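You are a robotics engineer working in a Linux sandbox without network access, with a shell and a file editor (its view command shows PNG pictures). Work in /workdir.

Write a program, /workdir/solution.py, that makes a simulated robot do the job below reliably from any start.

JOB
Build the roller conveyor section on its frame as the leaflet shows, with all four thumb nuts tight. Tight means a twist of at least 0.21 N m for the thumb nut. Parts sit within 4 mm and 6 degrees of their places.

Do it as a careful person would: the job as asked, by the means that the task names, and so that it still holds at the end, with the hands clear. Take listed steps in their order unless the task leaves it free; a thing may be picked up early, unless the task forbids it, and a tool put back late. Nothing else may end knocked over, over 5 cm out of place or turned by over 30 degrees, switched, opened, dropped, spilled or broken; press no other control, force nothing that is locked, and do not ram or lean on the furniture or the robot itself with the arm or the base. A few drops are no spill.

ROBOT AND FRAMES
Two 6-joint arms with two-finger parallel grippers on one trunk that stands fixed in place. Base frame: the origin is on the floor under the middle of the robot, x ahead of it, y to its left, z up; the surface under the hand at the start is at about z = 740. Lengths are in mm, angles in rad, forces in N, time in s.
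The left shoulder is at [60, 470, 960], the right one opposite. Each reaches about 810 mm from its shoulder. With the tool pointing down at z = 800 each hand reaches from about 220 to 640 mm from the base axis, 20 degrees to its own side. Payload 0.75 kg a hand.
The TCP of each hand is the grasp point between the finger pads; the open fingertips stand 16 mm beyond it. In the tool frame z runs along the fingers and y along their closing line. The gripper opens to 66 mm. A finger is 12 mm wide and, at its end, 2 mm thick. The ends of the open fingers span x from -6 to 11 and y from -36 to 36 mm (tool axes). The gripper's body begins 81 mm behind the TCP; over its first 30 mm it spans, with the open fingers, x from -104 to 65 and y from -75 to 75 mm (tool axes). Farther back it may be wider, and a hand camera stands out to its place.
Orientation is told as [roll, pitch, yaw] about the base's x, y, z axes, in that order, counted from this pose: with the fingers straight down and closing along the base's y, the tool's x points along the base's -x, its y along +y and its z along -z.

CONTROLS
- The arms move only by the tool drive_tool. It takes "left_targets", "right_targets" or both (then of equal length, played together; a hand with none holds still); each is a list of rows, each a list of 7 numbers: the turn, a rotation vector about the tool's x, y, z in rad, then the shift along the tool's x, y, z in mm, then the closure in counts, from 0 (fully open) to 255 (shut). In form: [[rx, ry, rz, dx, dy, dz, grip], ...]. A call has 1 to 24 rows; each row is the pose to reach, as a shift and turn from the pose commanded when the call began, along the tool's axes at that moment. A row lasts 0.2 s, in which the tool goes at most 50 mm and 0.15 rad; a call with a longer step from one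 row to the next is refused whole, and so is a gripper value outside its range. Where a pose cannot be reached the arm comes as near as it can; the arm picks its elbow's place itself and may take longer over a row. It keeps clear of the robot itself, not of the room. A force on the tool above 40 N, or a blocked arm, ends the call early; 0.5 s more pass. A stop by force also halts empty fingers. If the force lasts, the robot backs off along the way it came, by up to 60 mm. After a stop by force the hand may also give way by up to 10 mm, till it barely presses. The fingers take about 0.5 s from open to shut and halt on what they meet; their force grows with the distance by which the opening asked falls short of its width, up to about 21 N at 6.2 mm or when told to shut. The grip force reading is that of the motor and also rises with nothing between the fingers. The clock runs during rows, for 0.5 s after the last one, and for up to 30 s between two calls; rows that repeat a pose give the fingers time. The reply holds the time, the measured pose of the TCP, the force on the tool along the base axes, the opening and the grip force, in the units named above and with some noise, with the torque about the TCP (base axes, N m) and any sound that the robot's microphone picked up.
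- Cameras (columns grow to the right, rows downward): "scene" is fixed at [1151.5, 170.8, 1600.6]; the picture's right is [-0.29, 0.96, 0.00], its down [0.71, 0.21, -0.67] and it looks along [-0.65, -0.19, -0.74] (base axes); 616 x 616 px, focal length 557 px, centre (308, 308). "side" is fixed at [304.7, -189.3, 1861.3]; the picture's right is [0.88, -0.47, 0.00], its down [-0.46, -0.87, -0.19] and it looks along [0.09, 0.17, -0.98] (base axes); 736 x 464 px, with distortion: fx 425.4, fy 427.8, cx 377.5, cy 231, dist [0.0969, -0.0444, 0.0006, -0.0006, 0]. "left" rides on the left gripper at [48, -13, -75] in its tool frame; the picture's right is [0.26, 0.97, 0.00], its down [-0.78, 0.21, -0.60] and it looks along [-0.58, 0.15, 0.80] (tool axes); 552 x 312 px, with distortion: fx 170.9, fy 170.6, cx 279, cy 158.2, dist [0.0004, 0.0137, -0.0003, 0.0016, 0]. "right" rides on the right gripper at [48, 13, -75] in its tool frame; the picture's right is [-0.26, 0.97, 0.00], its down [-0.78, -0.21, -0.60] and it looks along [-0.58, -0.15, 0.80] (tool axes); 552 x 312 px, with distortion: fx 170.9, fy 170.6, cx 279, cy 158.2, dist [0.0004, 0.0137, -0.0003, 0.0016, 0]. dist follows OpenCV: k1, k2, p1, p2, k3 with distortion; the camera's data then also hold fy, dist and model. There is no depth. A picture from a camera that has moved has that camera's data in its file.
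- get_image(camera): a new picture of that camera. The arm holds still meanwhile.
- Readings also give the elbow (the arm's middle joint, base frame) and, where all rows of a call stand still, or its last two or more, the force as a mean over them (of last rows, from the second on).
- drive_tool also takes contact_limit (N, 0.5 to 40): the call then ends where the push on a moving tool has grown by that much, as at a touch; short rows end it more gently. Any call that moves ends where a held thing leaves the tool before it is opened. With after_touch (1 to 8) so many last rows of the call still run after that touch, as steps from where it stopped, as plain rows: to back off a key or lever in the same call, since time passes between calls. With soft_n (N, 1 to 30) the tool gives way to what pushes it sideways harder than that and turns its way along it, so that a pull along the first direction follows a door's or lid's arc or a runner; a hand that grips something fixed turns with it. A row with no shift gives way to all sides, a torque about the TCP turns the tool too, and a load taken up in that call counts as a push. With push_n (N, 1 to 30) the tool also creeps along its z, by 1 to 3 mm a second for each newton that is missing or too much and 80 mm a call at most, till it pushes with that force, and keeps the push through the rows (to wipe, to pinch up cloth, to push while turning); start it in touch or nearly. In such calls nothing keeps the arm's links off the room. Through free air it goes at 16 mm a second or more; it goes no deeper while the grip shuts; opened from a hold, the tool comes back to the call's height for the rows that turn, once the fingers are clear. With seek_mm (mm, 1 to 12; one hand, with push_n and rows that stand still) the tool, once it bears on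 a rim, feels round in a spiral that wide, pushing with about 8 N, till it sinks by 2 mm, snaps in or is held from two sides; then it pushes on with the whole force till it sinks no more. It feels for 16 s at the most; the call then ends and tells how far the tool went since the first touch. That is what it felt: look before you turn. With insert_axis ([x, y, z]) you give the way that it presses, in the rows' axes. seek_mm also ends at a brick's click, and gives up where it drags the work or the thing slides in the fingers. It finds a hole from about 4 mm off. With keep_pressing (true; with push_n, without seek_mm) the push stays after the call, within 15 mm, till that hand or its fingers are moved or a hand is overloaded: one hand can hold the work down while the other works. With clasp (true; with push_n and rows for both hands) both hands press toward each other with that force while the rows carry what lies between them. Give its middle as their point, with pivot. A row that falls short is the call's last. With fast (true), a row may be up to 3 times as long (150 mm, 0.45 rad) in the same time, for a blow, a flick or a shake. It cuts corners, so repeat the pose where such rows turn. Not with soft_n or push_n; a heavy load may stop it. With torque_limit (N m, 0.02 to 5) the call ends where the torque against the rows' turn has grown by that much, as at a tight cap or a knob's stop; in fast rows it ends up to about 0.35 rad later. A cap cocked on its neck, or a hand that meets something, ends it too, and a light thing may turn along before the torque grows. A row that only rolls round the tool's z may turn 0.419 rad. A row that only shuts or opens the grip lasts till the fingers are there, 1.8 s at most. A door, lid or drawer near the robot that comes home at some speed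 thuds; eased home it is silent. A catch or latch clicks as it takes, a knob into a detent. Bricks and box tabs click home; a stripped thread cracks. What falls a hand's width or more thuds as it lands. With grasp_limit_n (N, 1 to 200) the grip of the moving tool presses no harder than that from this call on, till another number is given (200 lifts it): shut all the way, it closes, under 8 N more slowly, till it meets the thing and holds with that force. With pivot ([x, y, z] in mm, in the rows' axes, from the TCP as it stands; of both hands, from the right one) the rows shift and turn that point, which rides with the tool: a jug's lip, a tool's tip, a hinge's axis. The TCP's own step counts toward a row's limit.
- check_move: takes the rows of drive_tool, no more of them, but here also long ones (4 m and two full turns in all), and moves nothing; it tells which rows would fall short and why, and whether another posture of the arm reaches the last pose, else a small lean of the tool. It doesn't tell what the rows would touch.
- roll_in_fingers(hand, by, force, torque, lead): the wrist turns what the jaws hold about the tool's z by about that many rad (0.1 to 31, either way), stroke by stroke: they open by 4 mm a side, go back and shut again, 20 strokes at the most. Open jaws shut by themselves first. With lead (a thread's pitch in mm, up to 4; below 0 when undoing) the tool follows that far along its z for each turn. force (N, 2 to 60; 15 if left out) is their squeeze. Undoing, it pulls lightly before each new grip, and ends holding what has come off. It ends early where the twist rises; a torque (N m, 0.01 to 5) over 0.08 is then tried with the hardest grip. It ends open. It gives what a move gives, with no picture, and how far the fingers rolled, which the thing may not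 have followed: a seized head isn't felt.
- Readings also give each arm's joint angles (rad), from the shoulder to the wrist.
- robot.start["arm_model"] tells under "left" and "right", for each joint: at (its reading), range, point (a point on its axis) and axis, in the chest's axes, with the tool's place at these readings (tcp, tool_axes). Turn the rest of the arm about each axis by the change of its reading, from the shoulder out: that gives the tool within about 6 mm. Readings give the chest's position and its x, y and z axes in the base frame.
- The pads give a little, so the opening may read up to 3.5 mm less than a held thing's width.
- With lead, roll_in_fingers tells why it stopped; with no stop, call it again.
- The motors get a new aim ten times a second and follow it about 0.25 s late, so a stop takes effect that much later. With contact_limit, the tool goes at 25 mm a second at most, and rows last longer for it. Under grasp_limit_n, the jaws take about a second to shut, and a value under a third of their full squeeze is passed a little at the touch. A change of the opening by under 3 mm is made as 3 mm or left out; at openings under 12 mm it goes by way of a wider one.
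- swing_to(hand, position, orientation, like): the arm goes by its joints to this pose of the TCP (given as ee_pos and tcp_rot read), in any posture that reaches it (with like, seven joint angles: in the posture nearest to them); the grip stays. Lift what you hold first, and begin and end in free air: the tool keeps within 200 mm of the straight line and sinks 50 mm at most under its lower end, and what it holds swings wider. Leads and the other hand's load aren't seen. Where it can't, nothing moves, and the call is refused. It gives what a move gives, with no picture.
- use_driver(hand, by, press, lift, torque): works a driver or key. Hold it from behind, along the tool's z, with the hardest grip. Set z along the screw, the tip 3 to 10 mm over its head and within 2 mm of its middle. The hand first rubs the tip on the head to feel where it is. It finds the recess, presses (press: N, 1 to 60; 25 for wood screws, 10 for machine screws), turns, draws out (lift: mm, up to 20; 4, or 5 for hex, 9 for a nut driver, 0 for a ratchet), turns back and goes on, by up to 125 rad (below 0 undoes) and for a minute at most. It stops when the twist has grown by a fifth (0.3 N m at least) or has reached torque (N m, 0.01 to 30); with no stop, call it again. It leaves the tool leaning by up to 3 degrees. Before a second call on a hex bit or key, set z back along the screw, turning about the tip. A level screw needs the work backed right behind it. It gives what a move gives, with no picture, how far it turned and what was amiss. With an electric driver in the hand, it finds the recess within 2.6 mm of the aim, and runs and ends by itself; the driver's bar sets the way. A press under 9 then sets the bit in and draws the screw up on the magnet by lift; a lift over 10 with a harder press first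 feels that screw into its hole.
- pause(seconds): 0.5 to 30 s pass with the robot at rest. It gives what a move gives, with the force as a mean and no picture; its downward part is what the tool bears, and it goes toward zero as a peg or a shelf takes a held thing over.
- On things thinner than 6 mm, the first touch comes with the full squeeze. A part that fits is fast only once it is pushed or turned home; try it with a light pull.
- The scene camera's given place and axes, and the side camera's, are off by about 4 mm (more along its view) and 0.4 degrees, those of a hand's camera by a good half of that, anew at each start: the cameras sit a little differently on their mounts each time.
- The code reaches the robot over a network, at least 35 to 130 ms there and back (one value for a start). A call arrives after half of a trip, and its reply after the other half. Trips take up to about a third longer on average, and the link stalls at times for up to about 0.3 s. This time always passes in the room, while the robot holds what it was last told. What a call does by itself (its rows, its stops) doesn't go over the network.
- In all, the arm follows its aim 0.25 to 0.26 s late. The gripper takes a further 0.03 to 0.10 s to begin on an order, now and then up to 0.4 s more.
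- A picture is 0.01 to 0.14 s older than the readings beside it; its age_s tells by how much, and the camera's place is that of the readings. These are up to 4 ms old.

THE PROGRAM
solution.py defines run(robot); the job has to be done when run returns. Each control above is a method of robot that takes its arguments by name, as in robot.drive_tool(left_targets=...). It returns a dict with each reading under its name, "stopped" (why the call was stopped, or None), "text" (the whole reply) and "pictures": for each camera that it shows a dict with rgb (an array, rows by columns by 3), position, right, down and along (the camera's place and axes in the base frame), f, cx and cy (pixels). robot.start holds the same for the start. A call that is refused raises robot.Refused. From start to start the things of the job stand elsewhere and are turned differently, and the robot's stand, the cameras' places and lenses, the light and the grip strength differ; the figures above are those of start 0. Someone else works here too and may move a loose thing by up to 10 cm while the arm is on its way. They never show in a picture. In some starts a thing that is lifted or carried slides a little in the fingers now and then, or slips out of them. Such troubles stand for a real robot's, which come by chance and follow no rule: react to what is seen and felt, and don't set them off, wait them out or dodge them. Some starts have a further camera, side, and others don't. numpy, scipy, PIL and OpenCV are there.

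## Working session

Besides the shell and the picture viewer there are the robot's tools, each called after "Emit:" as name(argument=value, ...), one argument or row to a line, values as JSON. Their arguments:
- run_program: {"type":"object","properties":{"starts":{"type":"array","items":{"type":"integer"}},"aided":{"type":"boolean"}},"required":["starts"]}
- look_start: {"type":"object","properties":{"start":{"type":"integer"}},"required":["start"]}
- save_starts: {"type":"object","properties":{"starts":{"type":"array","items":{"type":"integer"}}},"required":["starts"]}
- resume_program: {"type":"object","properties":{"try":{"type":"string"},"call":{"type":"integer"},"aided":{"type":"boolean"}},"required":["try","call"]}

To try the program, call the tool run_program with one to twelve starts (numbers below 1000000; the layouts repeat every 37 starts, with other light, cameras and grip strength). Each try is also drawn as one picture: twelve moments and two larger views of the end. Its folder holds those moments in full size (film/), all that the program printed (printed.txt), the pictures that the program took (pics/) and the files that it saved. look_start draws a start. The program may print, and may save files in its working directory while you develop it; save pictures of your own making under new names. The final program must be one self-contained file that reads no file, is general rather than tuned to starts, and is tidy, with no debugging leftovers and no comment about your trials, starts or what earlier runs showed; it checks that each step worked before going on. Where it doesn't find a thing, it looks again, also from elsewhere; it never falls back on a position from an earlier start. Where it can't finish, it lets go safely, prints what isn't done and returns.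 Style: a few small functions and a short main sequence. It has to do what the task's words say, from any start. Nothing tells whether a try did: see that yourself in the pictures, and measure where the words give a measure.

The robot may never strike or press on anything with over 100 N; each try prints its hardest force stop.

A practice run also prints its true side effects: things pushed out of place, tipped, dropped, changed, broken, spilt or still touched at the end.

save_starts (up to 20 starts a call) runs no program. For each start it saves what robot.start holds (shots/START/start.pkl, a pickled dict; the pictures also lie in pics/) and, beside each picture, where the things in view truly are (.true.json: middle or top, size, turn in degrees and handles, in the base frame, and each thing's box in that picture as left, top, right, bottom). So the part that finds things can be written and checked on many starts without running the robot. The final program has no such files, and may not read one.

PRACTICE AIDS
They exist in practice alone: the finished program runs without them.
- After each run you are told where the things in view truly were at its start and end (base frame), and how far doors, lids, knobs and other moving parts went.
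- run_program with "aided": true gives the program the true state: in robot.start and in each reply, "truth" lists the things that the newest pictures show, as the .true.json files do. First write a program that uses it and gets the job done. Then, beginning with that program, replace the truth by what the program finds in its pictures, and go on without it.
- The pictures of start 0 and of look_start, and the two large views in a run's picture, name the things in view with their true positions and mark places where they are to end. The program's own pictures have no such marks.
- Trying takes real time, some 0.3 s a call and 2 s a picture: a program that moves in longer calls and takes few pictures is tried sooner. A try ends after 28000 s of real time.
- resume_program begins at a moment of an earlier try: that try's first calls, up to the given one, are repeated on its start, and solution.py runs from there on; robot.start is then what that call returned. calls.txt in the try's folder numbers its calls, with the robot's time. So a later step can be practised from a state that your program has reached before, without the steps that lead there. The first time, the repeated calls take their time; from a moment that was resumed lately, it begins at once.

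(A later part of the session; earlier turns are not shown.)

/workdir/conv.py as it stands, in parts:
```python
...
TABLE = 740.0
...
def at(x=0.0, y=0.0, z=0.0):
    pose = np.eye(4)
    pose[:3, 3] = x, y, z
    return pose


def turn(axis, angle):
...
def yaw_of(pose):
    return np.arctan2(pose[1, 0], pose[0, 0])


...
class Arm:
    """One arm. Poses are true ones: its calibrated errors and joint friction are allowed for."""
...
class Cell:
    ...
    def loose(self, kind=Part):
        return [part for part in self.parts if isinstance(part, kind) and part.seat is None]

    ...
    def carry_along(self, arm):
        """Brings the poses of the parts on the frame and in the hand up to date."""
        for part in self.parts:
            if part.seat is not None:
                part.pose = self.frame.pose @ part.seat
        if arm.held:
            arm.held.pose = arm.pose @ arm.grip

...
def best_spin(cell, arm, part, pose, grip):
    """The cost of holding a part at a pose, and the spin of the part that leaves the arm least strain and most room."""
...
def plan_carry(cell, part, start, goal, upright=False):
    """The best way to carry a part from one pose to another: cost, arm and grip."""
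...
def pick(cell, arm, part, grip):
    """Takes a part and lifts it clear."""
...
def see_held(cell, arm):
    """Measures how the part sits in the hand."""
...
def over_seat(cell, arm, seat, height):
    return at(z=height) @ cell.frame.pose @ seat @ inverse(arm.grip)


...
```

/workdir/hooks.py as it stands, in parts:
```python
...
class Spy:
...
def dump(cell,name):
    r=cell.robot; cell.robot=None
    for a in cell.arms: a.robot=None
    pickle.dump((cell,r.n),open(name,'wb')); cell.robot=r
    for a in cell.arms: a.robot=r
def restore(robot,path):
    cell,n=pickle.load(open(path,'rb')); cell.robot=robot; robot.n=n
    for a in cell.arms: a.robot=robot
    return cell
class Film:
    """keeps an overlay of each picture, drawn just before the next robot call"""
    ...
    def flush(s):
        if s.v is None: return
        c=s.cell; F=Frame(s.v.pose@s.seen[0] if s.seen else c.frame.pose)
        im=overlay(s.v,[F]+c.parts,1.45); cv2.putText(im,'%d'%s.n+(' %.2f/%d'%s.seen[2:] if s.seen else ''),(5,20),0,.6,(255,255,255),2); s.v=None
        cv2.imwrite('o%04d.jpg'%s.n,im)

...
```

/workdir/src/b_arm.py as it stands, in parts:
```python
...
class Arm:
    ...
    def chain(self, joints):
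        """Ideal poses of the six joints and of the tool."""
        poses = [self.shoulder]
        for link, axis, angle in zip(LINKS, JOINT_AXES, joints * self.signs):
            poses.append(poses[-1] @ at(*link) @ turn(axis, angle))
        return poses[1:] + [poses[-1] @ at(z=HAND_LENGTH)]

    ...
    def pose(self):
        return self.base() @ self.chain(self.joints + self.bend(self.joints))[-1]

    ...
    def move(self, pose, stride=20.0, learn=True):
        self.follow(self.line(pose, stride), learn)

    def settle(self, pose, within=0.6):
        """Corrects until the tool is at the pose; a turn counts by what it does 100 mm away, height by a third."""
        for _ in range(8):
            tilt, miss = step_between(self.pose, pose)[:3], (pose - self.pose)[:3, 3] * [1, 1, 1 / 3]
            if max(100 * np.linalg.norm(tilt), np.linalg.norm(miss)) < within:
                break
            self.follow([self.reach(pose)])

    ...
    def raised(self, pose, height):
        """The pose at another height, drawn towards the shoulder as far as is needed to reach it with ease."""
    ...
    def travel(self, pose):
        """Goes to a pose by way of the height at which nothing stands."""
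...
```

```bash
cd /workdir; cat src/e_find.py src/f_calib.py src/g_cell.py src/h_plan.py
```

```text
# ---------------------------------------------------------------- finding things

def poses_around(pose, xs, ys, yaws):
    """The pose, shifted along its own x and y and turned about its z in all the given ways."""
    shifts = grid(xs, ys, [0]) @ pose[:3, :3].T
    poses = np.repeat([pose @ turn(2, yaw) for yaw in yaws], len(shifts), axis=0)
    poses[:, :3, 3] += np.tile(shifts, (len(yaws), 1))
    return poses


def steps(reach, stride):
    return stride * np.arange(-round(reach / stride), round(reach / stride) + 1)


def colour_share(view, points, colour, others):
    """Of the points that are in sight, the share that has a colour; and the share that is in sight."""
    if not len(points):
        return 1.0, 0.0
    pixels = view.project(points)
    seen = view.sees(pixels)
    for other in others:
        local = inverse(other.pose)
        seen &= ~other.hides(apply(local, points), apply(local, view.pose[:3, 3]))
    return (colour(*sample(view.rgb, pixels[None])[0].T)[seen].mean() if seen.any() else 1.0), seen.mean()


def candidates(view, kind):
    """Parts of a kind that the picture's colours suggest on the table top, the likeliest first."""
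    cell, eye = (2.0 if kind is Nut else 3.0), view.pose[:3, 3]
    xs, ys = np.meshgrid(eye[0] + steps(450, cell), eye[1] + steps(450, cell), indexing='ij')
    coloured, chart, seen = view.coloured(kind.colour), 1, True
    for height in kind.heights:
        pixels = view.project(np.dstack([xs, ys, np.full_like(xs, TABLE + height)]))
        chart, seen = np.minimum(chart, sample(coloured, pixels)), seen & view.sees(pixels)
    chart = np.where(seen, chart, 0.4).astype(np.float32)
    u, v = np.meshgrid(*[steps(kind.size[0] / 2 + 14, cell)] * 2, indexing='ij')
    yaws = [0] if kind is Nut else np.linspace(0, np.pi, int(kind.size[0] / 4.6), endpoint=False)
    scores = np.array([cv2.filter2D(chart, -1, kind.footprint(u * np.cos(a) + v * np.sin(a), v * np.cos(a) - u * np.sin(a)))
                       for a in yaws])
    best, found = scores.max(0), []
    peaks = np.argwhere((best > 0.6) & (best == cv2.dilate(best, np.ones((7, 7)))))
    for i, j in sorted(peaks, key=lambda peak: -best[tuple(peak)])[:200]:
        part = kind(flat(xs[i, j], ys[i, j], yaws[scores[:, i, j].argmax()], TABLE + kind.rest))
        if all(other.distance(part.place[None])[0] > 8 for other in found):
            found.append(part)
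    return found


def refit(view, part, others, search=0, spread=(1e-3, 1e-3, 0.1, 5, 5, 0.5)):
    """Fits a part to the picture within `search` mm of where it is thought to be. Tells how well it shows, 0 to 1."""
    others = [other for other in others if other is not part]
    seen, edges_at = inverse(view.pose) @ part.pose, part.edges_in(view, others)
    if search and len(edges_at(seen)):
        yaws = [0] if isinstance(part, Nut) else steps(search, 1.5) * 1.5 / part.size[0]
        poses = poses_around(seen, steps(search, 1.5), steps(search, 1.5), yaws)
        seen = view.best_match(poses, edges_at(seen), 0.6, part.marks(inverse(seen)[:3, 3]))
    seen, information, share, _ = view.fit(seen, edges_at, spread, (2.5, 2, 1.5, 1.5))
    part.pose = view.pose @ seen
    part.doubt = np.sqrt(np.diag(np.linalg.inv(information))[3:5].max())
    marks = [colour_share(view, apply(part.pose, points), colour, others) for points, colour in part.marks(inverse(seen)[:3, 3])]
    return share * np.prod([mark[0] for mark in marks]) * (marks[0][1] > 0.25)


def on_table(view, part, frame):
    """Whether the table top shows around both ends of a part, and the part does not reach into the frame."""
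    ends = [colour_share(view, apply(part.pose, circle([x, 0, -part.rest], 2, 30, 16)[:, :3]), is_table, [frame, part])
            for x in (-part.size[0] / 2, part.size[0] / 2)]
    return all(share > 0.25 for share, _ in ends) and frame.distance(part.spine()).min() > 8


def parts_in(view, kind, frame):
    """The loose parts of a kind that a picture shows, each with the quality of its sighting."""
    found = [part for part in candidates(view, kind) if on_table(view, part, frame)][:kind.count + 4]
    for part in found:
        part.quality = refit(view, part, [frame], 9) * on_table(view, part, frame) / (1 + (part.doubt / part.leeway) ** 4)
    return [part for part in found if part.quality > 0.3]

# ---------------------------------------------------------------- what the robot knows of its cell

class Calibration:
    """Finds both arms' errors and the frame's place from all sightings of the frame."""
    FLOOR = np.diag(np.repeat([0.0005, 0.15], 3) ** 2)

    def __init__(self, arms, frame):
        self.arms, self.frame = arms, frame
        self.places = np.array([[*frame.place[:2], yaw_of(frame.pose)]])
        self.spreads = [np.array([60, 60, 0.2])]
        self.first_guess = self.places[0].copy()
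        self.sightings = []

    def loosen(self, by):
        """From now on the frame may lie that many mm from where it was."""
        self.places = np.vstack([self.places, [*self.frame.place[:2], yaw_of(self.frame.pose)]])
        self.spreads.append(by * np.array([1, 1, 1 / 200]))

    def add(self, arm, seen, information):
        root = np.linalg.cholesky(np.linalg.inv(2 * np.linalg.inv(information) + self.FLOOR)).T
        self.sightings.append((arm, arm.joints, seen, root, len(self.places) - 1))
        for _ in range(3):
            self.improve()
        self.frame.pose = flat(*self.places[-1])

    def improve(self):
        size, count = len(ERROR_SPREAD), self.places.size
        links = np.eye(count) - np.eye(count, k=-3)
        prior = np.zeros((2 * size + count,) * 2)
        prior[:-count, :-count] = np.diag(np.tile(1 / ERROR_SPREAD, 2))
        prior[-count:, -count:] = links / np.concatenate(self.spreads)[:, None]
        state = np.r_[self.arms[0].errors, self.arms[1].errors, (self.places - self.first_guess).ravel()]
        slopes, misses = [], []
        for arm, joints, seen, root, epoch in self.sightings:
            frame, (camera, twists) = flat(*self.places[epoch]), arm.camera(joints)
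            slope, first = np.zeros((6, len(state))), size * self.arms.index(arm)
            slope[:, first:first + size] = -twists_in(frame, twists).T
            first = 2 * size + 3 * epoch
            slope[3:5, first:first + 2], slope[2, first + 2] = frame[:2, :2].T, 1
            slopes.append(root @ slope)
            misses.append(root @ step_between(camera @ seen, frame))
        slopes, misses, weights = np.array(slopes), np.array(misses), np.ones(len(misses))
        for _ in range(4):
            rows = np.vstack([prior, *(slopes * weights[:, None, None])])
            step = -np.linalg.solve(rows.T @ rows, rows.T @ np.r_[prior @ state, (misses * weights[:, None]).ravel()])
            weights = (1 + ((misses + slopes @ step) ** 2).sum(1) / 20) ** -0.5
        self.arms[0].errors += step[:size]
        self.arms[1].errors += step[size:2 * size]
        self.places += step[2 * size:].reshape(-1, 3)



class Cell:
    """The arms, the frame, the parts and the bare places of the table, as the hand cameras have shown them."""
    CHART = grid(np.arange(200, 900, 10), np.arange(-700, 701, 10), [TABLE])

    def __init__(self, robot):
        self.robot = robot
        self.arms = [Arm(robot, 'left'), Arm(robot, 'right')]
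        self.frame = Frame(flat(520, 20, 0))
        self.calibration = None
        self.parts = []
        self.fixtures = [Fixture([box([-200, 188], [-610, 610], [785, 836])])]
        self.bare = np.zeros(len(self.CHART), bool)

    @property
    def things(self):
        return [self.frame] + self.parts + self.fixtures

    def loose(self, kind=Part):
        return [part for part in self.parts if isinstance(part, kind) and part.seat is None]

    def make_way(self, arm):
        for other in self.arms:
            if other is not arm and not other.parked:
                other.rise()
                other.park()

    def picture(self, arm):
        self.carry_along(arm)
        view = View(self.robot.get_image(camera=arm.name)['pictures'][arm.name], arm.eye(arm.pose))
        mask_fingers(view, arm.pose, arm.width)
        return view

    def fit_frame(self, view, search):
        """Fits the frame where it is expected and, if that suits the picture better, up to `search` mm from there."""
        seen, edges_at = inverse(view.pose) @ self.frame.pose, self.frame.edges_in(view, self.parts)
        spread, stride = np.repeat([0.01 + min(search, 40) / 1000, 3 + min(search, 40) / 3], 3), 6 if search > 20 else 2
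        reaches = (7, 7, 5, 4, 3, 2.5, 2, 2) if search > 20 else (4, 3, 2.5, 2, 2)
        fit = view.fit(seen, edges_at, spread, reaches)
        if search and len(edges_at(seen)):
            poses = poses_around(seen, steps(search, stride), steps(search, stride), steps(search / 300, stride / 200))
            other = view.fit(view.best_match(poses, edges_at(seen), stride / 4, self.frame.marks()), edges_at, spread, reaches)
            if other[3] > 1.04 * fit[3] + 4:
                return other
        return fit

    def look(self, arm, search=0):
        """Takes a picture. Where the frame shows, it improves the calibration and the frame's place."""
        view = self.picture(arm)
        seen, information, share, count = self.fit_frame(view, search)
        view.shows_frame = share > 0.6 and count > (80 if search else 30)
        if view.shows_frame:
            if not self.calibration:
                pose = view.pose @ seen
                self.frame.pose = flat(*pose[:2, 3], yaw_of(pose))
                self.calibration = Calibration(self.arms, self.frame)
            self.calibration.add(arm, seen, information)
            view.pose = arm.eye(arm.pose)
            self.carry_along(arm)
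        return view

    def carry_along(self, arm):
        """Brings the poses of the parts on the frame and in the hand up to date."""
        for part in self.parts:
            if part.seat is not None:
                part.pose = self.frame.pose @ part.seat
        if arm.held:
            arm.held.pose = arm.pose @ arm.grip

    def look_from(self, arm, position, target, yaw, search=0):
        """Looks at a point from as near to a position as the arm can get."""
        self.make_way(arm)
        position, inward = np.array(position, float), np.r_[330, 400 * arm.side, position[2]] - position
        for share in np.arange(0, 1, 0.03):
            pose = at(*position + share * inward) @ turn(2, yaw) @ DOWN
            ahead, wanted = pose[:3, :3] @ [-0.26, 0.12 * arm.side, 0.96], target - arm.eye(pose)[:3, 3]
            pose[:3, :3] = cv2.Rodrigues(np.cross(ahead, wanted / np.linalg.norm(wanted)))[0] @ pose[:3, :3]
            if arm.solve(pose) is not None:
                break
        arm.travel(arm.raised(pose, pose[2, 3]))
        return self.look(arm, search)

    def find_frame(self):
        """Looks for the frame from high up, from one place after another."""
        for (y, yaw), arm in itertools.product(((120, 0), (250, -0.7), (0, 0.5)), self.arms):
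            x = self.frame.place[0]
            if self.look_from(arm, (x - 170, y * arm.side, 1060), self.frame.place, yaw * arm.side, 150).shows_frame:
                return
        raise Trouble('the frame was not found')

    def calibrate(self, arm):
        """Looks at the frame from all round, at first from far off."""
        k, shown = arm.side, 0
        for x, y, z, yaw in ((-170, 100, 300, 0), (-60, 230, 220, -1.4), (-150, 60, 170, 0.7), (-20, 120, 260, -2.2),
                             (-100, 150, 140, -0.7), (-200, 380, 190, -0.6)):
            middle = self.frame.place
            shown += self.look_from(arm, middle + [x, y * k, z], middle + [0, 20 * k, 30], yaw * k, 48 if shown < 2 else 8).shows_frame
        if shown < 4:
            raise Trouble(f'the {arm.name} camera did not show the frame often enough')

    def survey(self, arm, kinds, shift=(0, 0)):
        """Looks over the arm's half of the table for loose parts and bare places."""
        k, found = arm.side, []
        for x, y, ahead, yaw in ((-170, 60, 30, 0), (-50, 100, 150, 0), (-30, 330, 0, -1.4), (0, 330, 120, 0), (-130, 350, 40, 0)):
            below = self.middle + [x + shift[0], y * k + shift[1], 0]
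            view = self.look_from(arm, below + [0, 0, 320], below + [ahead, 0, 0], yaw * k)
            pixels = view.project(self.CHART)
            self.bare |= view.sees(pixels) & (sample(view.coloured(is_table), pixels[None])[0] > 0.9)
            found += [part for kind in kinds for part in parts_in(view, kind, self.frame)]
        return found

    def take_stock(self, kinds=KINDS):
        """Finds the loose parts of these kinds anew, and looks from other places while any is missing."""
        self.parts = [part for part in self.parts if part not in self.loose(tuple(kinds))]
        for shift in ((0, 0), (70, 60), (-60, -60)):
            found = [part for arm in self.arms for part in self.survey(arm, kinds, shift)]
            for part in sorted(found, key=lambda part: -part.quality):
                room = all(other.distance(part.spine()).min() > 5 for other in self.parts)
                if room and self.missing(type(part)):
                    self.parts.append(part)
            if not any(map(self.missing, kinds)):
                return
        raise Trouble('not found: ' + ', '.join(kind.name for kind in kinds if self.missing(kind)))

    def missing(self, kind):
        return kind.count - sum(isinstance(part, kind) for part in self.parts)

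    def explore(self):
        for arm in self.arms:
            arm.park()
        self.find_frame()
        for arm in self.arms:
            self.calibrate(arm)
        self.middle = self.frame.place.copy()
        self.take_stock()


# ---------------------------------------------------------------- planning grasps

PAD = at(3.5, 0, 8)       # where the pads bear, in the tool's axes
LEANS = [0, 7, -7, 14, -14, 20, -20, 25, 30, 35, 40, 45, 50]
PLAYS = [16, 12, 9, 7]    # how much wider than a part the fingers may open


def grip_of(part, lean, offset):
    """A part's pose in the tool's axes. A positive lean lowers the camera's side of the hand."""
    return PAD @ DOWN @ turn(1, np.radians(lean)) @ at(-offset[0], 0, -offset[1] - part.pinch)


def clearance(things, floor, arm, tool, opening):
    """How near the hand comes to things, or to a floor, which the fingertips may brush."""
    points = apply(tool, hand_points(opening, arm.side))
    near = [thing for thing in things if thing.distance(tool[None, :3, 3])[0] < 210]
    return min([points[:, 2].min() - floor + 5] + [thing.distance(points).min() for thing in near])


def strain(arm, tool, lift):
    """How awkward a pose is for an arm that also has to rise above it; infinite if it is not safely in reach."""
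    outward = np.r_[(tool - arm.shoulder)[:2, 3], 0] / 150
    low, high = arm.solve(at(*outward - [0, 0, 4]) @ tool), arm.solve(at(*outward + [0, 0, lift]) @ tool)
    if low is None or high is None:
        return np.inf
    return 23 * (1 + tool[2, 2]) + (low[5] / 2.2) ** 4 + (0.5 / min(low[2], high[2])) ** 4 + (0.4 / low[4]) ** 2


def best_spin(cell, arm, part, pose, grip):
    """The cost of holding a part at a pose, and the spin of the part that leaves the arm least strain and most room."""
    things, tools = [thing for thing in cell.things if thing is not part], pose @ np.array(part.spins) @ inverse(grip)
    best, best_spin = np.inf, None
    for cost, index in sorted((strain(arm, tool, part.entry + 14), index) for index, tool in enumerate(tools)):
        if cost < best:
            room = clearance(things, pose[2, 3] - part.size[2] / 2, arm, tools[index], part.size[1] + PLAYS[-1])
            cost += max(0, 8 - room) ** 2 / 5
            if room > 0 and cost < best:
                best, best_spin = cost, part.spins[index]
    return best, best_spin


def best_opening(cell, arm, part, tool):
    """The opening that leaves the fingers most room between a part and its neighbours."""
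    things = [thing for thing in cell.things if thing is not part]
    return part.size[1] + max(PLAYS, key=lambda play: min(play / 2, 1 + clearance(things, 0, arm, tool, part.size[1] + play)))


def plan_carry(cell, part, start, goal, upright=False):
    """The best way to carry a part from one pose to another: cost, arm and grip."""
    best, leans = (np.inf, None, None), [0] if upright else [lean for lean in LEANS if lean <= part.steepest]
    for lean, offset, arm in itertools.product(leans, part.offsets, cell.arms):
        cost, grip = (offset[0] / 12) ** 2 + offset[1], grip_of(part, lean, offset)
        for pose in (start, goal):
            if cost < best[0]:
                cost += best_spin(cell, arm, part, pose, grip)[0]
        if cost < best[0]:
            best = cost, arm, grip
    return best
```

```bash
cd /workdir; cat src/i_handle.py src/j_shift.py src/k_fit.py; echo ------; cat hooks.py exp1.py sheet.py
```

```text
# ---------------------------------------------------------------- picking and placing

HELD_SPREAD = (0.02, 0.12, 0.03, 5, 1, 3)
SEATED_SPREAD = (0.02, 0.02, 0.03, 2, 2, 3)


def descend(arm, pose):
    """Goes down through what should be free air."""
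    arm.move(pose, stride=8, learn=False)
    if arm.pose[2, 3] > pose[2, 3] + 7:
        raise Trouble(f'the {arm.name} hand met something on its way down')


def holds(arm, width):
    return width - 5 < arm.width < width + 3


def pick(cell, arm, part, grip):
    """Takes a part and lifts it clear."""
    spin = best_spin(cell, arm, part, part.pose, grip)[1]
    cell.make_way(arm)
    arm.rise()
    arm.opening = OPEN
    arm.travel(arm.raised(part.pose @ spin @ inverse(grip), part.place[2] + part.pinch + 75))
    view, before = cell.look(arm), part.pose
    if refit(view, part, cell.things, 4.5, (1e-3, 1e-3, 0.015, 2, 2, 0.5)) < 0.4:
        part.pose = before
        raise Trouble(f'the {part.name} is not where it was')
    tool = part.pose @ spin @ inverse(grip)
    arm.opening = best_opening(cell, arm, part, tool)
    arm.move(tool @ at(z=-30))
    arm.settle(tool @ at(z=-30), 1.0)
    descend(arm, tool)
    arm.settle(tool, 1.0)
    arm.set_fingers(0)
    if not holds(arm, part.size[1]):
        raise Trouble(f'the fingers missed the {part.name}')
    arm.held, arm.grip, part.seat = part, inverse(arm.pose) @ part.pose @ spin, None
    arm.grip[:3, :3], arm.grip[1, 3] = grip[:3, :3], 0
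    arm.move(at(z=part.entry + 12) @ tool, stride=8, learn=False)


def see_held(cell, arm):
    """Measures how the part sits in the hand."""
    part, view = arm.held, cell.look(arm)
    part.quality = refit(view, part, [], 0, HELD_SPREAD)
    if not holds(arm, part.size[1]):
        raise Trouble(f'the {part.name} has slipped from the fingers')
    print('   held', arm.robot.n, 'q %.2f' % part.quality, step_between(arm.grip, inverse(arm.pose) @ part.pose) * [57, 57, 57, 1, 1, 1], arm.width)
    arm.grip = inverse(arm.pose) @ part.pose


def put_on_table(cell, arm, goal):
    part = arm.held
    spin = best_spin(cell, arm, part, goal, arm.grip)[1]
    tool = goal @ spin @ inverse(arm.grip)
    arm.travel(at(z=30) @ tool)
    arm.move(at(z=-3) @ tool, stride=8, learn=False)
    if not holds(arm, part.size[1]):
        raise Trouble(f'the {part.name} has slipped from the fingers')
    pose = arm.pose @ arm.grip
    part.pose = flat(*pose[:2, 3], yaw_of(pose), goal[2, 3])
    let_go(arm, best_opening(cell, arm, part, arm.pose))


def let_go(arm, opening):
    """Takes the pressure off, opens the fingers and draws them straight back."""
    arm.held = None
    arm.follow([arm.joints], learn=False)
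    arm.set_fingers(opening)
    back = arm.pose @ at(z=-40)
    arm.move(arm.raised(back, back[2, 3]), stride=10, learn=False)


def parking_place(cell, nut):
    """A bare place, well off to the side on which the nut lies, with the way to get it there."""
    for side in np.array([1, -1]) * (1 if sum(other.place[1] > nut.place[1] for other in cell.loose(Nut)) < 2 else -1):
        inland = cv2.erode(cell.bare.reshape(-1, 141).astype(np.uint8), np.ones((7, 7)), borderValue=0).ravel() > 0
        spots = cell.CHART[inland & (side * cell.CHART[:, 1] > 330)] + [0, 0, nut.rest]
        room = np.min([thing.distance(spots) for thing in cell.things if thing is not nut], 0)
        stretch = np.hypot(*(spots[:, :2] - [60, 470 * side]).T)
        for spot in spots[np.argsort(abs(stretch - 380) / 5 + abs(spots[:, 1]) / 20 - np.minimum(room, 75))[:3]]:
            cost, arm, grip = plan_carry(cell, nut, nut.pose, at(*spot))
            if arm:
                return arm, grip, at(*spot)
    raise Trouble('there is no way to get a thumb nut out of the way')


def park_nut(cell, nut):
    arm, grip, goal = parking_place(cell, nut)
    pick(cell, arm, nut, grip)
    put_on_table(cell, arm, goal)


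# ---------------------------------------------------------------- sliding the frame

def rail_grip(arm, lean):
    """The tool's pose, in the frame's axes, on its own end of the near rail."""
    return at(-88.5, 168.5 * arm.side, 43) @ turn(2, -arm.side * np.pi / 2) @ turn(1, -lean) @ DOWN @ inverse(PAD)


def in_the_way(cell, goal, margin=12):
    """The loose parts that the frame would come too near on its way to a pose."""
    sweep = [Frame(cell.frame.pose + share * (goal - cell.frame.pose)) for share in np.linspace(0.15, 1, 12)]
    return [part for part in cell.loose() if any(frame.distance(part.spine()).min() < part.size[1] / 2 + margin for frame in sweep)]


def move_both(cell, poses):
    """Moves the two hands together along straight lines."""
    steps_ = [step_between(arm.pose, pose) for arm, pose in zip(cell.arms, poses)]
    count = min(22, 2 + int(max(np.linalg.norm(step[3:]) for step in steps_) / 6))
    targets = {}
    for arm, step, pose in zip(cell.arms, steps_, poses):
        aims = arm.aims([arm.reach(arm.pose @ from_step(step * (k + 1) / count)) for k in range(count)])
        targets[arm.name + '_targets'] = arm.rows(aims + aims[-1:])
    reply = cell.robot.drive_tool(**targets)
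    for arm in cell.arms:
        arm.read(reply)
        if reply['stopped']:
            arm.lose_aim()
    if reply['stopped']:
        raise Trouble(f"the arms were stopped: {reply['stopped']}")


def take_frame(cell):
    """Grips the near rail at both ends. Returns each tool's pose in the frame's axes."""
    for arm in cell.arms:
        arm.rise()
        arm.opening = OPEN
        arm.travel(at(z=60) @ cell.frame.pose @ rail_grip(arm, np.radians(22)))
        cell.look(arm, 6)
    for arm in cell.arms:
        tool = cell.frame.pose @ rail_grip(arm, np.radians(22))
        arm.move(at(z=22) @ tool)
        arm.settle(at(z=22) @ tool, 1.0)
        descend(arm, tool)
        arm.settle(tool, 1.0)
        arm.set_fingers(0)
        if not 27 < arm.width < 45:
            raise Trouble('the fingers missed the rail')
    return [inverse(cell.frame.pose) @ arm.pose for arm in cell.arms]


# ---------------------------------------------------------------- fitting parts to the frame

def gap(part, pose, seat):
    """How far a part at a pose is from a seat at its worse end: sideways, and upwards."""
    ends = grid(np.array([-0.37, 0.37]) * part.size[0], [0], [0])
    miss = apply(pose, ends) - apply(seat, ends)
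    return np.linalg.norm(miss[:, :2], axis=1).max(), miss[:, 2].max()


def over_seat(cell, arm, seat, height):
    return at(z=height) @ cell.frame.pose @ seat @ inverse(arm.grip)


def line_up(cell, arm, seat):
    """Brings the held part to just above where it will meet the frame."""
    part = arm.held
    arm.travel(arm.raised(over_seat(cell, arm, seat, 0), TABLE + seat[2, 3] + part.pinch + part.entry + 45))
    for height in (part.entry + 12, part.entry + 4):
        see_held(cell, arm)
        arm.move(over_seat(cell, arm, seat, height), stride=8)
        arm.settle(over_seat(cell, arm, seat, height), 0.7)
        print('   line', np.array(gap(part, arm.pose @ arm.grip, cell.frame.pose @ seat)))


def inspect(cell, arm, part):
    """Looks whether a part lies in its seat."""
    arm.opening, middle = OPEN, (cell.frame.place + part.place) / 2
    cell.calibration.loosen(2)
    view = cell.look_from(arm, np.r_[middle[:2] + [-30, 40 * arm.side], TRAVEL + 20], middle + [25, -25 * arm.side, 0], -0.8 * arm.side, 6)
    part.quality = refit(view, part, cell.things, 0, SEATED_SPREAD)
    print('   left', arm.robot.n, view.shows_frame, '%.2f' % part.quality, step_between(cell.frame.pose @ part.seat, part.pose) * [57, 57, 57, 1, 1, 1], cell.frame.place[:2])
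    cell.carry_along(arm)


def put_in_frame(cell, arm, seat):
    part = arm.held
    spin = best_spin(cell, arm, part, cell.frame.pose @ seat, arm.grip)[1]
    if spin is None:
        raise Trouble(f'the {part.name} sits too far askew in the fingers')
    line_up(cell, arm, seat @ spin)
    arm.move(over_seat(cell, arm, seat @ spin, -3), stride=3, learn=False)
    print('   felt', np.array(gap(part, arm.pose @ arm.grip, cell.frame.pose @ seat @ spin)))
    part.seat = seat
    let_go(arm, best_opening(cell, arm, part, arm.pose))
    inspect(cell, arm, part)
------
"""dev hooks"""
import conv, pickle, time, numpy as np, cv2, os, sys
from conv import *
np.set_printoptions(precision=2,suppress=True,linewidth=170)
class Spy:
    def __init__(s,robot): s.r=robot; s.start=robot.start; s.Refused=robot.Refused; s.n=0; s.F=[]; s.last=robot.start; s.truth=robot.start.get('truth')
    def __getattr__(s,k):
        f=getattr(s.r,k)
        def g(**kw):
            s.__dict__.get("before",int)(); s.n+=1; r=f(**kw); s.last={**s.last,**r}
            if k=='drive_tool':
                for h in('left','right'):
                    if h+'_targets' in kw: s.F.append((r[h+'_joint angles'][3],np.linalg.norm(r[h+'_wrist_force'])))
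            if r.get('truth'): s.truth=r['truth']
            if r.get('stopped'): print('  [call',s.n,k,'stopped',r['stopped'],']')
            return r
        return g
def overlay(v,things,k=2):
    im=cv2.resize((v.rgb*(.6+.4*v.usable[...,None])+(1-v.usable[...,None])*[0,25,0]).clip(0,255).astype(np.uint8)[:,:,::-1],None,fx=k,fy=k,interpolation=cv2.INTER_CUBIC)
    for t in things:
        if not hasattr(t,'edges'): continue
        T=inverse(v.pose)@t.pose; E=t.edges_in(v,[x for x in things if hasattr(x,'edges')])(T)
        if len(E):
            uv,n,ok=v.outline(T,E)
            for u in uv[ok]: cv2.circle(im,tuple(((u+.5)*k*16-8).astype(int)),14,(255,0,255) if isinstance(t,Frame) else (0,255,0),-1,cv2.LINE_AA,4)
    return im
def dump(cell,name):
    r=cell.robot; cell.robot=None
    for a in cell.arms: a.robot=None
    pickle.dump((cell,r.n),open(name,'wb')); cell.robot=r
    for a in cell.arms: a.robot=r
def restore(robot,path):
    cell,n=pickle.load(open(path,'rb')); cell.robot=robot; robot.n=n
    for a in cell.arms: a.robot=robot
    return cell
class Film:
    """keeps an overlay of each picture, drawn just before the next robot call"""
    def __init__(s,cell):
        s.cell=cell; s.ims=[]; s.v=None; robot=cell.robot; orig=Cell.picture; ff=Cell.fit_frame
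        def pic(c,arm):
            s.flush(); s.v=orig(c,arm); s.n=robot.n; s.seen=None; return s.v
        def fit(c,v,*a):
            r=ff(c,v,*a); s.seen=r; return r
        Cell.picture=pic; Cell.fit_frame=fit; robot.before=s.flush
    def flush(s):
        if s.v is None: return
        c=s.cell; F=Frame(s.v.pose@s.seen[0] if s.seen else c.frame.pose)
        im=overlay(s.v,[F]+c.parts,1.45); cv2.putText(im,'%d'%s.n+(' %.2f/%d'%s.seen[2:] if s.seen else ''),(5,20),0,.6,(255,255,255),2); s.v=None
        cv2.imwrite('o%04d.jpg'%s.n,im)

def forces(robot):
    F=np.array(robot.F); print('force by elbow',[(lo,round(F[m,1].max())) for lo,hi in zip((0,.5,.6,.7,.8,1,1.5),(.5,.6,.7,.8,1,1.5,4)) if (m:=(F[:,0]>=lo)&(F[:,0]<hi)).any()])
from hooks import *
def run(robot):
    robot=Spy(robot); cell=restore(robot,'/workdir/runs/021_start4/s277.pkl'); L,R=cell.arms; film=Film(cell)
    def carry(part,seat):
        cost,arm,grip=plan_carry(cell,part,part.pose,cell.frame.pose@seat); print(part.name,seat[:3,3],'%.1f'%cost,arm.name,grip[:3,3],np.degrees(np.arcsin(grip[2,0])))
        pick(cell,arm,part,grip); put_in_frame(cell,arm,seat); dump(cell,'s%d.pkl'%robot.n)
    try:
        b=max(cell.loose(BrakeRoller),key=lambda p:p.place[0]); goal=at(-100)@b.pose
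        cost,arm,grip=plan_carry(cell,b,b.pose,goal); print(cost); pick(cell,arm,b,grip); put_on_table(cell,arm,goal)
        for kind,k,via in((SteelRoller,0,None),(BrakeRoller,5,3),(BrakeRoller,3,None)):
            part=min(cell.loose(kind),key=lambda p:p.place[0]); print('direct',plan_carry(cell,part,part.pose,cell.frame.pose@at(0,SLOTS[k],40))[0])
            if via: carry(part,at(0,SLOTS[via],40))
            carry(part,at(0,SLOTS[k],40))
        carry(cell.loose(EndStop)[0],at(0,CHANNEL,49))
        for X in(-89,89): carry(max(cell.loose(Bar),key=lambda p:p.place[1]),at(X,0,54)@turn(2,np.pi/2))
    finally: film.flush(); forces(robot); print(robot.n)
import sys,glob,cv2,numpy as np
d=sorted(glob.glob('/workdir/runs/%s*'%sys.argv[1]))[-1]; fs=sorted(glob.glob(d+'/o*.jpg')); a=[int(x) for x in sys.argv[2:]]
lo,n=a[0],(a[1] if len(a)>1 else 6)
fs=[f for f in fs if int(f[-8:-4])>=lo][:n] if len(a)<3 else [f for f in fs if int(f[-8:-4]) in a]
ims=[cv2.imread(f) for f in fs]
if len(ims)%2: ims.append(ims[0]*0)
cv2.imwrite('/workdir/v/g.png',np.vstack([np.hstack(ims[i:i+2]) for i in range(0,len(ims),2)]))
```

```bash
cd /workdir; cat runs/024_start4/printed.txt; ls runs/024_start4 | head -80; python3 sheet.py 024 484 494 500 516
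```

```text
3.052883930055113
direct 10.838004140518237
steel roller [  0. 135.  40.] 10.8 left [-7.9   0.   11.87] 14.0
   held 306 q 0.85 [ 0.    0.85  0.73 -0.85  0.09 -0.31] 29.2
   line [ 0.45 31.89]
   held 309 q 0.95 [ 0.   -0.02  0.07 -0.07 -0.1  -0.03] 29.2
   line [ 0.13 24.78]
   felt [1.89 9.55]
   left 318 True 0.21 [-0.    0.14  0.57 -0.36  0.61 -0.7 ] [437.36 -24.11]
direct inf
brake roller [  0. -15.  40.] 4.1 left [3.02 0.   6.06] 14.0
   held 333 q 1.00 [ 0.    0.24 -0.29  1.14 -0.19 -1.74] 29.0
   line [ 1.05 31.41]
   held 343 q 1.00 [ 0.    0.05  0.02  0.24  0.01 -0.02] 29.0
   line [ 0.5  23.51]
   felt [ 0.72 -1.05]
   left 354 True 0.62 [ 0.   -0.75  0.29  0.62  0.53 -1.15] [437.27 -24.43]
brake roller [   0. -115.   40.] 0.5 right [3.5 0.  6. ] 0.0
   held 367 q 1.00 [-0.   -0.25  0.1   1.97 -0.16 -1.66] 29.0
   line [ 0.88 33.38]
   held 376 q 1.00 [ 0.    0.21 -0.02  0.7  -0.07 -0.14] 29.0
   line [ 0.47 24.19]
   felt [ 0.37 -2.06]
   left 385 True 0.98 [ 0.    0.1  -0.03  0.35  0.46 -3.74] [437.4  -24.19]
direct 4.017538931787856
brake roller [  0. -15.  40.] 4.0 left [3.02 0.   6.06] 14.0
   held 399 q 0.93 [ 0.    1.66  0.07  2.52 -0.13 -0.07] 29.0
   line [ 0.39 33.93]
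   held 405 q 1.00 [ 0.   -1.58  0.08 -0.24 -0.07 -1.57] 29.0
   line [ 0.6  25.32]
   felt [ 1.18 -2.25]
   left 417 True 0.64 [ 0.   -1.29  0.46 -1.05  1.11  0.89] [437.06 -24.49]
end stop [   0. -152.   49.] 0.4 right [ 3.5  0.  38. ] 0.0
   held 432 q 1.00 [ 0.03 -3.03  0.53  0.    0.03 -1.66] 5.1
   line [ 0.3  52.52]
   held 434 q 1.00 [ 0.1  -0.66 -0.03  0.   -0.09 -0.36] 5.1
   line [ 0.29 45.4 ]
   felt [1.64 4.17]
   left 442 True 0.84 [ 0.45 -0.05 -0.23  0.07  0.26  1.38] [437.51 -24.15]
guide bar [-89.   0.  54.] 5.9 right [-8.5  0.  12. ] 0.0
   held 459 q 0.99 [-0.07 -0.25 -0.2  -0.43 -0.12 -1.61] 29.2
   line [ 0.71 40.91]
   held 465 q 0.94 [-0.01 -0.35  0.08 -1.75 -0.13 -0.33] 29.2
   line [ 0.61 31.44]
   felt [1.88 0.67]
   left 473 True 0.66 [-0.25 -0.51  0.02 -0.    1.54  2.67] [437.83 -23.67]
guide bar [89.  0. 54.] 13.7 right [ 5.19  0.   11.63] 25.0
   held 494 q 0.98 [-0.2  -0.78  0.41  0.33 -0.23 -1.73] 29.2
   line [ 0.96 39.29]
   held 500 q 0.98 [-0.11  0.12 -0.06  0.77 -0.01 -0.04] 29.2
   line [ 0.64 26.25]
   felt [ 7.72 29.44]
   left 516 False 0.28 [-0.32  0.21 -0.74 -0.78 -0.9   0.99] [437.83 -23.67]
force by elbow [(0.5, 28), (0.6, 30), (0.7, 25), (0.8, 18), (1, 21), (1.5, 19)]
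516
calls.txt
film
film.png
o0280.jpg
o0296.jpg
o0306.jpg
o0309.jpg
o0318.jpg
o0321.jpg
o0333.jpg
o0343.jpg
o0354.jpg
o0358.jpg
o0367.jpg
o0376.jpg
o0385.jpg
o0389.jpg
o0399.jpg
o0405.jpg
o0417.jpg
o0421.jpg
o0432.jpg
o0434.jpg
o0442.jpg
o0445.jpg
o0459.jpg
o0465.jpg
o0473.jpg
o0476.jpg
o0494.jpg
o0500.jpg
o0516.jpg
pics
printed.txt
s318.pkl
s354.pkl
s385.pkl
s417.pkl
s442.pkl
s473.pkl
s516.pkl
solution.py
```

View /workdir/v/g.png

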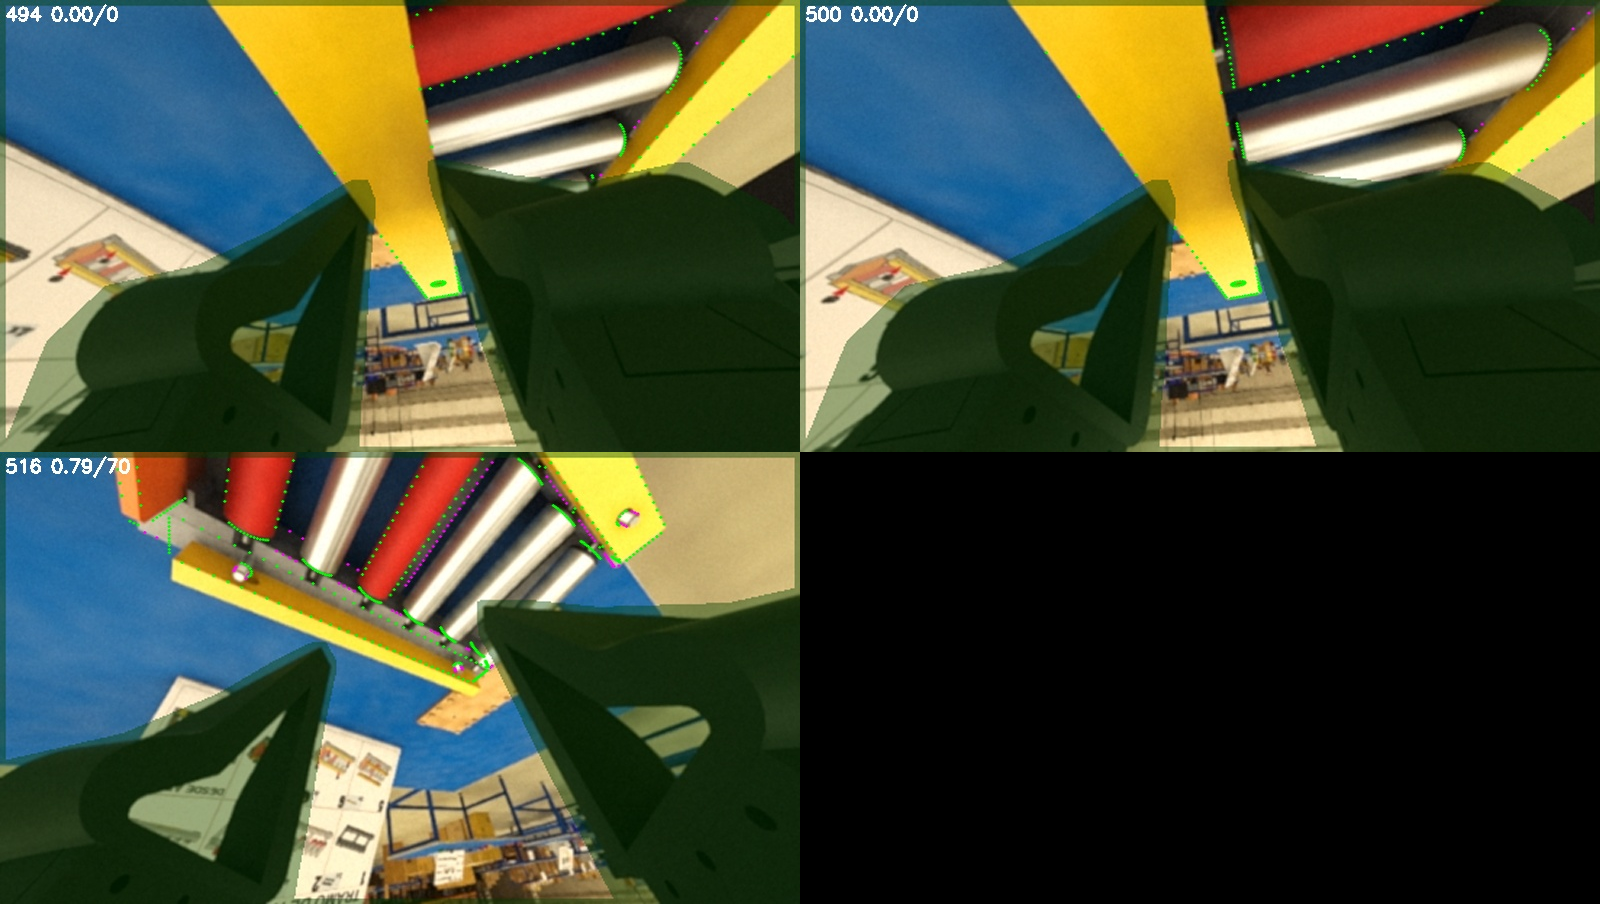

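```bash
cd /workdir; sed -n '492,517p' runs/024_start4/calls.txt | cut -c1-220; python3 sheet.py 024 296 306 309 318
```

```text
492 808.6 s drive_tool
493 809.8 s drive_tool
494 809.9 s get_image
495 811.4 s drive_tool
496 812.5 s drive_tool
497 813.5 s drive_tool
498 814.5 s drive_tool
499 815.6 s drive_tool
500 815.7 s get_image
501 816.9 s drive_tool
502 817.9 s drive_tool
503 819.0 s drive_tool
504 820.0 s drive_tool
505 821.0 s drive_tool
506 822.1 s drive_tool
507 823.1 s drive_tool
508 824.1 s drive_tool
509 825.3 s drive_tool
510 828.1 s drive_tool
511 829.2 s drive_tool
512 830.6 s drive_tool
513 832.4 s drive_tool
514 833.9 s drive_tool
515 836.1 s drive_tool
516 836.2 s get_image
```

View /workdir/v/g.png

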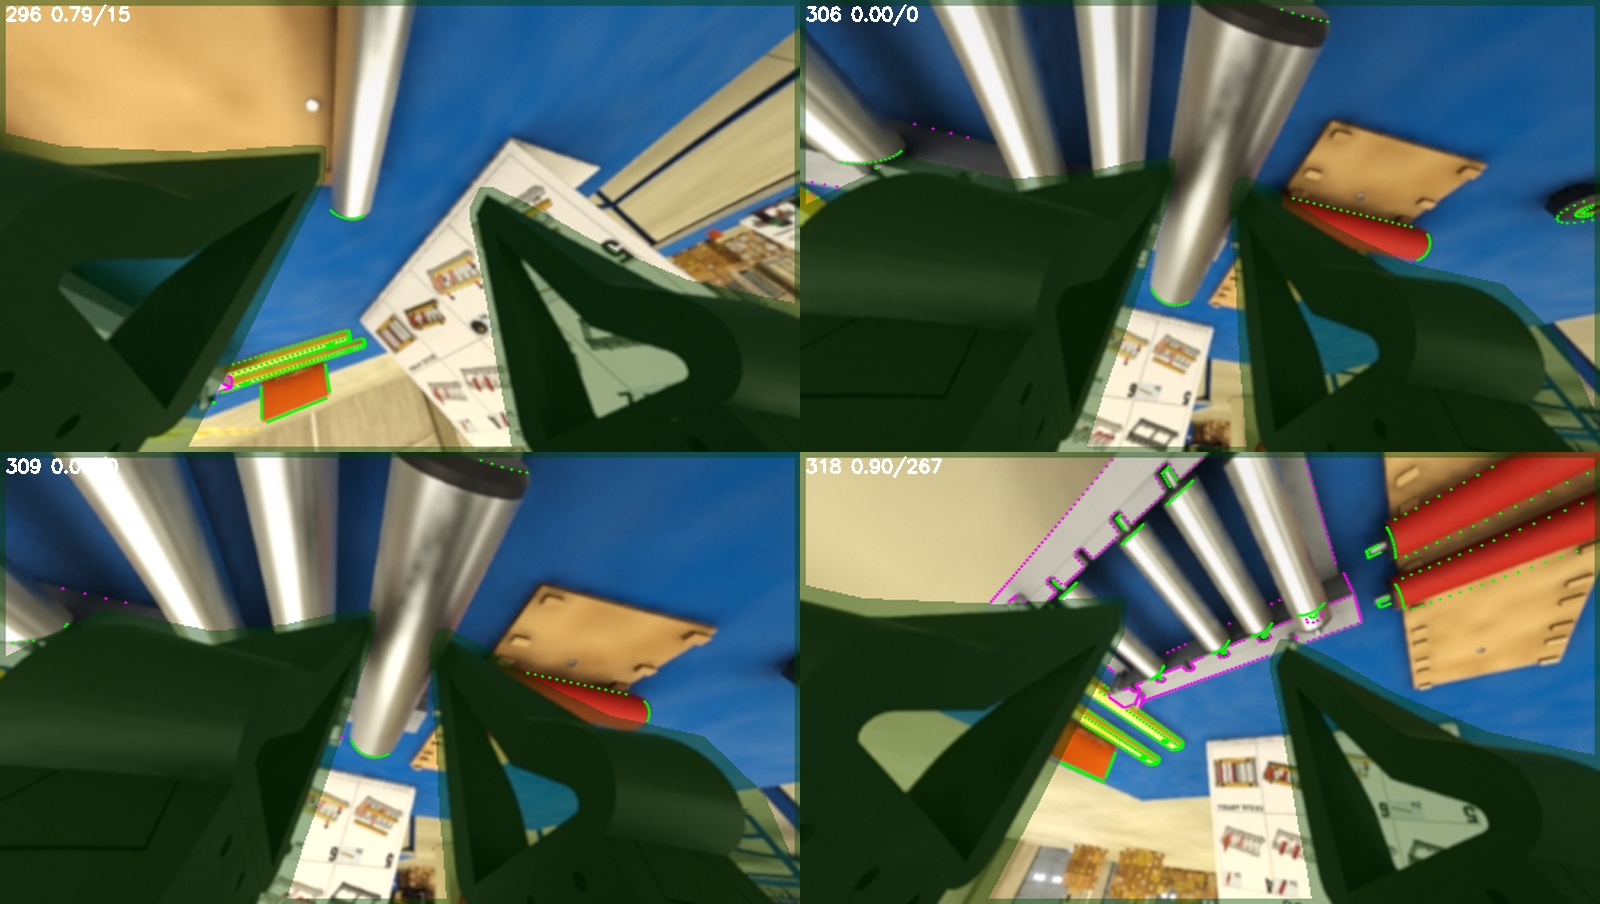

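```bash
cd /workdir; cat > exp1.py <<'EOF'
from hooks import *
def run(robot):
    robot=Spy(robot); cell=restore(robot,'/workdir/runs/024_start4/s473.pkl'); L,R=cell.arms; film=Film(cell)
    def truth(tag,part):
        robot.r.get_image(camera='scene') if 0 else None
        r=robot.r.get_image(camera='scene'); T=r['truth']
        cell.carry_along(R)
        b=min([t for t in T if 'bar' in t['name']],key=lambda t:np.linalg.norm(np.array(t['middle'])-part.place))
        f=[t for t in T if 'frame' in t['name']][0]
        print(tag,'bar',b['middle'],b.get('turn'),'belief',part.place,np.degrees(yaw_of(part.pose)),'frame',f.get('middle'),f.get('turn'),cell.frame.place,np.degrees(yaw_of(cell.frame.pose)))
    fol=Arm.follow
    def follow(s,path,learn=True):
        fol(s,path,learn); print(robot.n,len(path),'miss',(s.joints-path[-1])*1000,'way',s.way.astype(int),'x',s.extra_lag[:,1:3].ravel()*1000,'dz %.1f'%(s.chain(s.joints)[-1]-s.chain(path[-1])[-1])[2,3],robot.last[s.name+'_wrist_force'])
    try:
        r=robot.r.get_image(camera='scene'); print([t for t in r['truth'] if 'bar' in t['name'] or 'frame' in t['name']])
        part=cell.loose(Bar)[0]; seat=at(89,0,56)@turn(2,np.pi/2)
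        cost,arm,grip=plan_carry(cell,part,part.pose,cell.frame.pose@seat)
        pick(cell,arm,part,grip); truth('picked',part)
        seat=seat@best_spin(cell, arm, part, cell.frame.pose @ seat, arm.grip)[1]
        Arm.follow=follow
        arm.travel(arm.raised(over_seat(cell, arm, seat, 0), TABLE + seat[2, 3] + part.pinch + part.entry + 45))
        for h in (45,36):
            see_held(cell, arm); truth('seen',part)
            arm.move(over_seat(cell, arm, seat, h), stride=8)
            arm.settle(over_seat(cell, arm, seat, h), 0.7); truth('lined',part); print(arm.joints)
        dump(cell,'s.pkl')
    finally: film.flush(); print(robot.n)
EOF
```

```text
(no output)
```

Emit:
resume_program(
  try="runs/024_start4",
  call=473,
  aided=true,
)

```text
start 4: the program crashed; ended at 800 s after 17 calls; force stops 0; side effects: lane bar1 is still touched; picture: runs/025_start4/film.png
truly, at the start (base frame, mm): steel roller middle [443.0, 245.0, 761.0], turned 0.0 degrees; steel roller middle [551.0, 245.0, 761.0], turned 180.0 degrees; steel roller middle [599.0, 245.0, 761.0], turned 0.0 degrees; brake roller middle [495.0, 245.0, 761.0], turned 0.0 degrees; steel roller middle [703.0, 245.0, 761.0], turned 0.0 degrees; brake roller middle [651.0, 245.0, 761.0], turned 0.0 degrees; end stop middle [620.0, -415.0, 789.0], turned -90.0 degrees; guide bar middle [590.0, -257.0, 748.0], turned 1.0 degrees; guide bar middle [639.0, -369.0, 748.0], turned -3.0 degrees; thumb nut middle [429.0, -57.0, 748.0], turned 66.0 degrees; thumb nut middle [412.0, 32.0, 748.0], turned 92.0 degrees; thumb nut middle [394.0, 102.0, 748.0], turned 81.0 degrees; thumb nut middle [407.0, -186.0, 748.0], turned -11.0 degrees; conveyor frame middle [600.0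, -50.0, 777.0], turned -90.0 degrees
truly, at the end (base frame, mm): steel roller middle [439.0, -90.0, 780.0], turned -90.0 degrees; steel roller middle [438.0, 9.0, 780.0], turned -90.0 degrees; steel roller middle [438.0, 60.0, 780.0], turned -90.0 degrees; brake roller middle [438.0, -140.0, 780.0], turned 90.0 degrees; steel roller middle [445.0, 109.0, 792.0], turned -69.0 degrees; brake roller middle [437.0, -41.0, 780.0], turned 90.0 degrees; end stop middle [439.0, -177.0, 791.0], turned -90.0 degrees; guide bar middle [349.0, -26.0, 796.0], turned -90.0 degrees; guide bar middle [636.0, -371.0, 785.0], turned -3.0 degrees; thumb nut middle [412.0, -351.0, 748.0], turned 22.0 degrees; thumb nut middle [430.0, 388.0, 748.0], turned 108.0 degrees; thumb nut middle [440.0, 477.0, 748.0], turned 126.0 degrees; thumb nut middle [441.0, -442.0, 748.0], turned -55.0 degrees; conveyor frame middle [439.0, -25.0, 777.0], turned -90.0 degrees; conveyor leaflet middle [895.0, 0.0, 873.0], turned -102.0 degrees
[{'name': 'guide bar', 'centre': [349.0, -26.0, 796.0], 'size': [300.0, 30.0, 16.0], 'yaw': -90.0, 'tilt': 0, 'foot_top_z': [788.0, 804.0]}, {'name': 'guide bar', 'centre': [639.0, -369.0, 748.0], 'size': [300.0, 30.0, 16.0], 'yaw': -3.0, 'tilt': 0, 'foot_top_z': [740.0, 756.0]}, {'name': 'conveyor frame', 'centre': [439.0, -25.0, 777.0], 'size': [340.0, 210.0, 74.0], 'yaw': -90.0, 'tilt': 0, 'foot_top_z': [740.0, 814.0]}]
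488
Traceback (most recent call last):
  File "/workdir/exp1.py", line 18, in run
    pick(cell,arm,part,grip); truth('picked',part)
                              ~~~~~^^^^^^^^^^^^^^^
  File "/workdir/exp1.py", line 8, in truth
    b=min([t for t in T if 'bar' in t['name']],key=lambda t:np.linalg.norm(np.array(t['middle'])-part.place))
  File "/workdir/exp1.py", line 8, in <lambda>
    b=min([t for t in T if 'bar' in t['name']],key=lambda t:np.linalg.norm(np.array(t['middle'])-part.place))
                                                                                    ~^^^^^^^^^^
KeyError: 'middle'
```

```bash
cd /workdir; sed -i "s/t\['middle'\]/t['centre']/; s/b\['middle'\],b.get('turn')/b['centre'],b['yaw'],b['tilt'],b['foot_top_z']/; s/f.get('middle'),f.get('turn')/f['centre']/; /r=robot.r.get_image(camera='scene'); print/d" exp1.py
```

```text
(no output)
```

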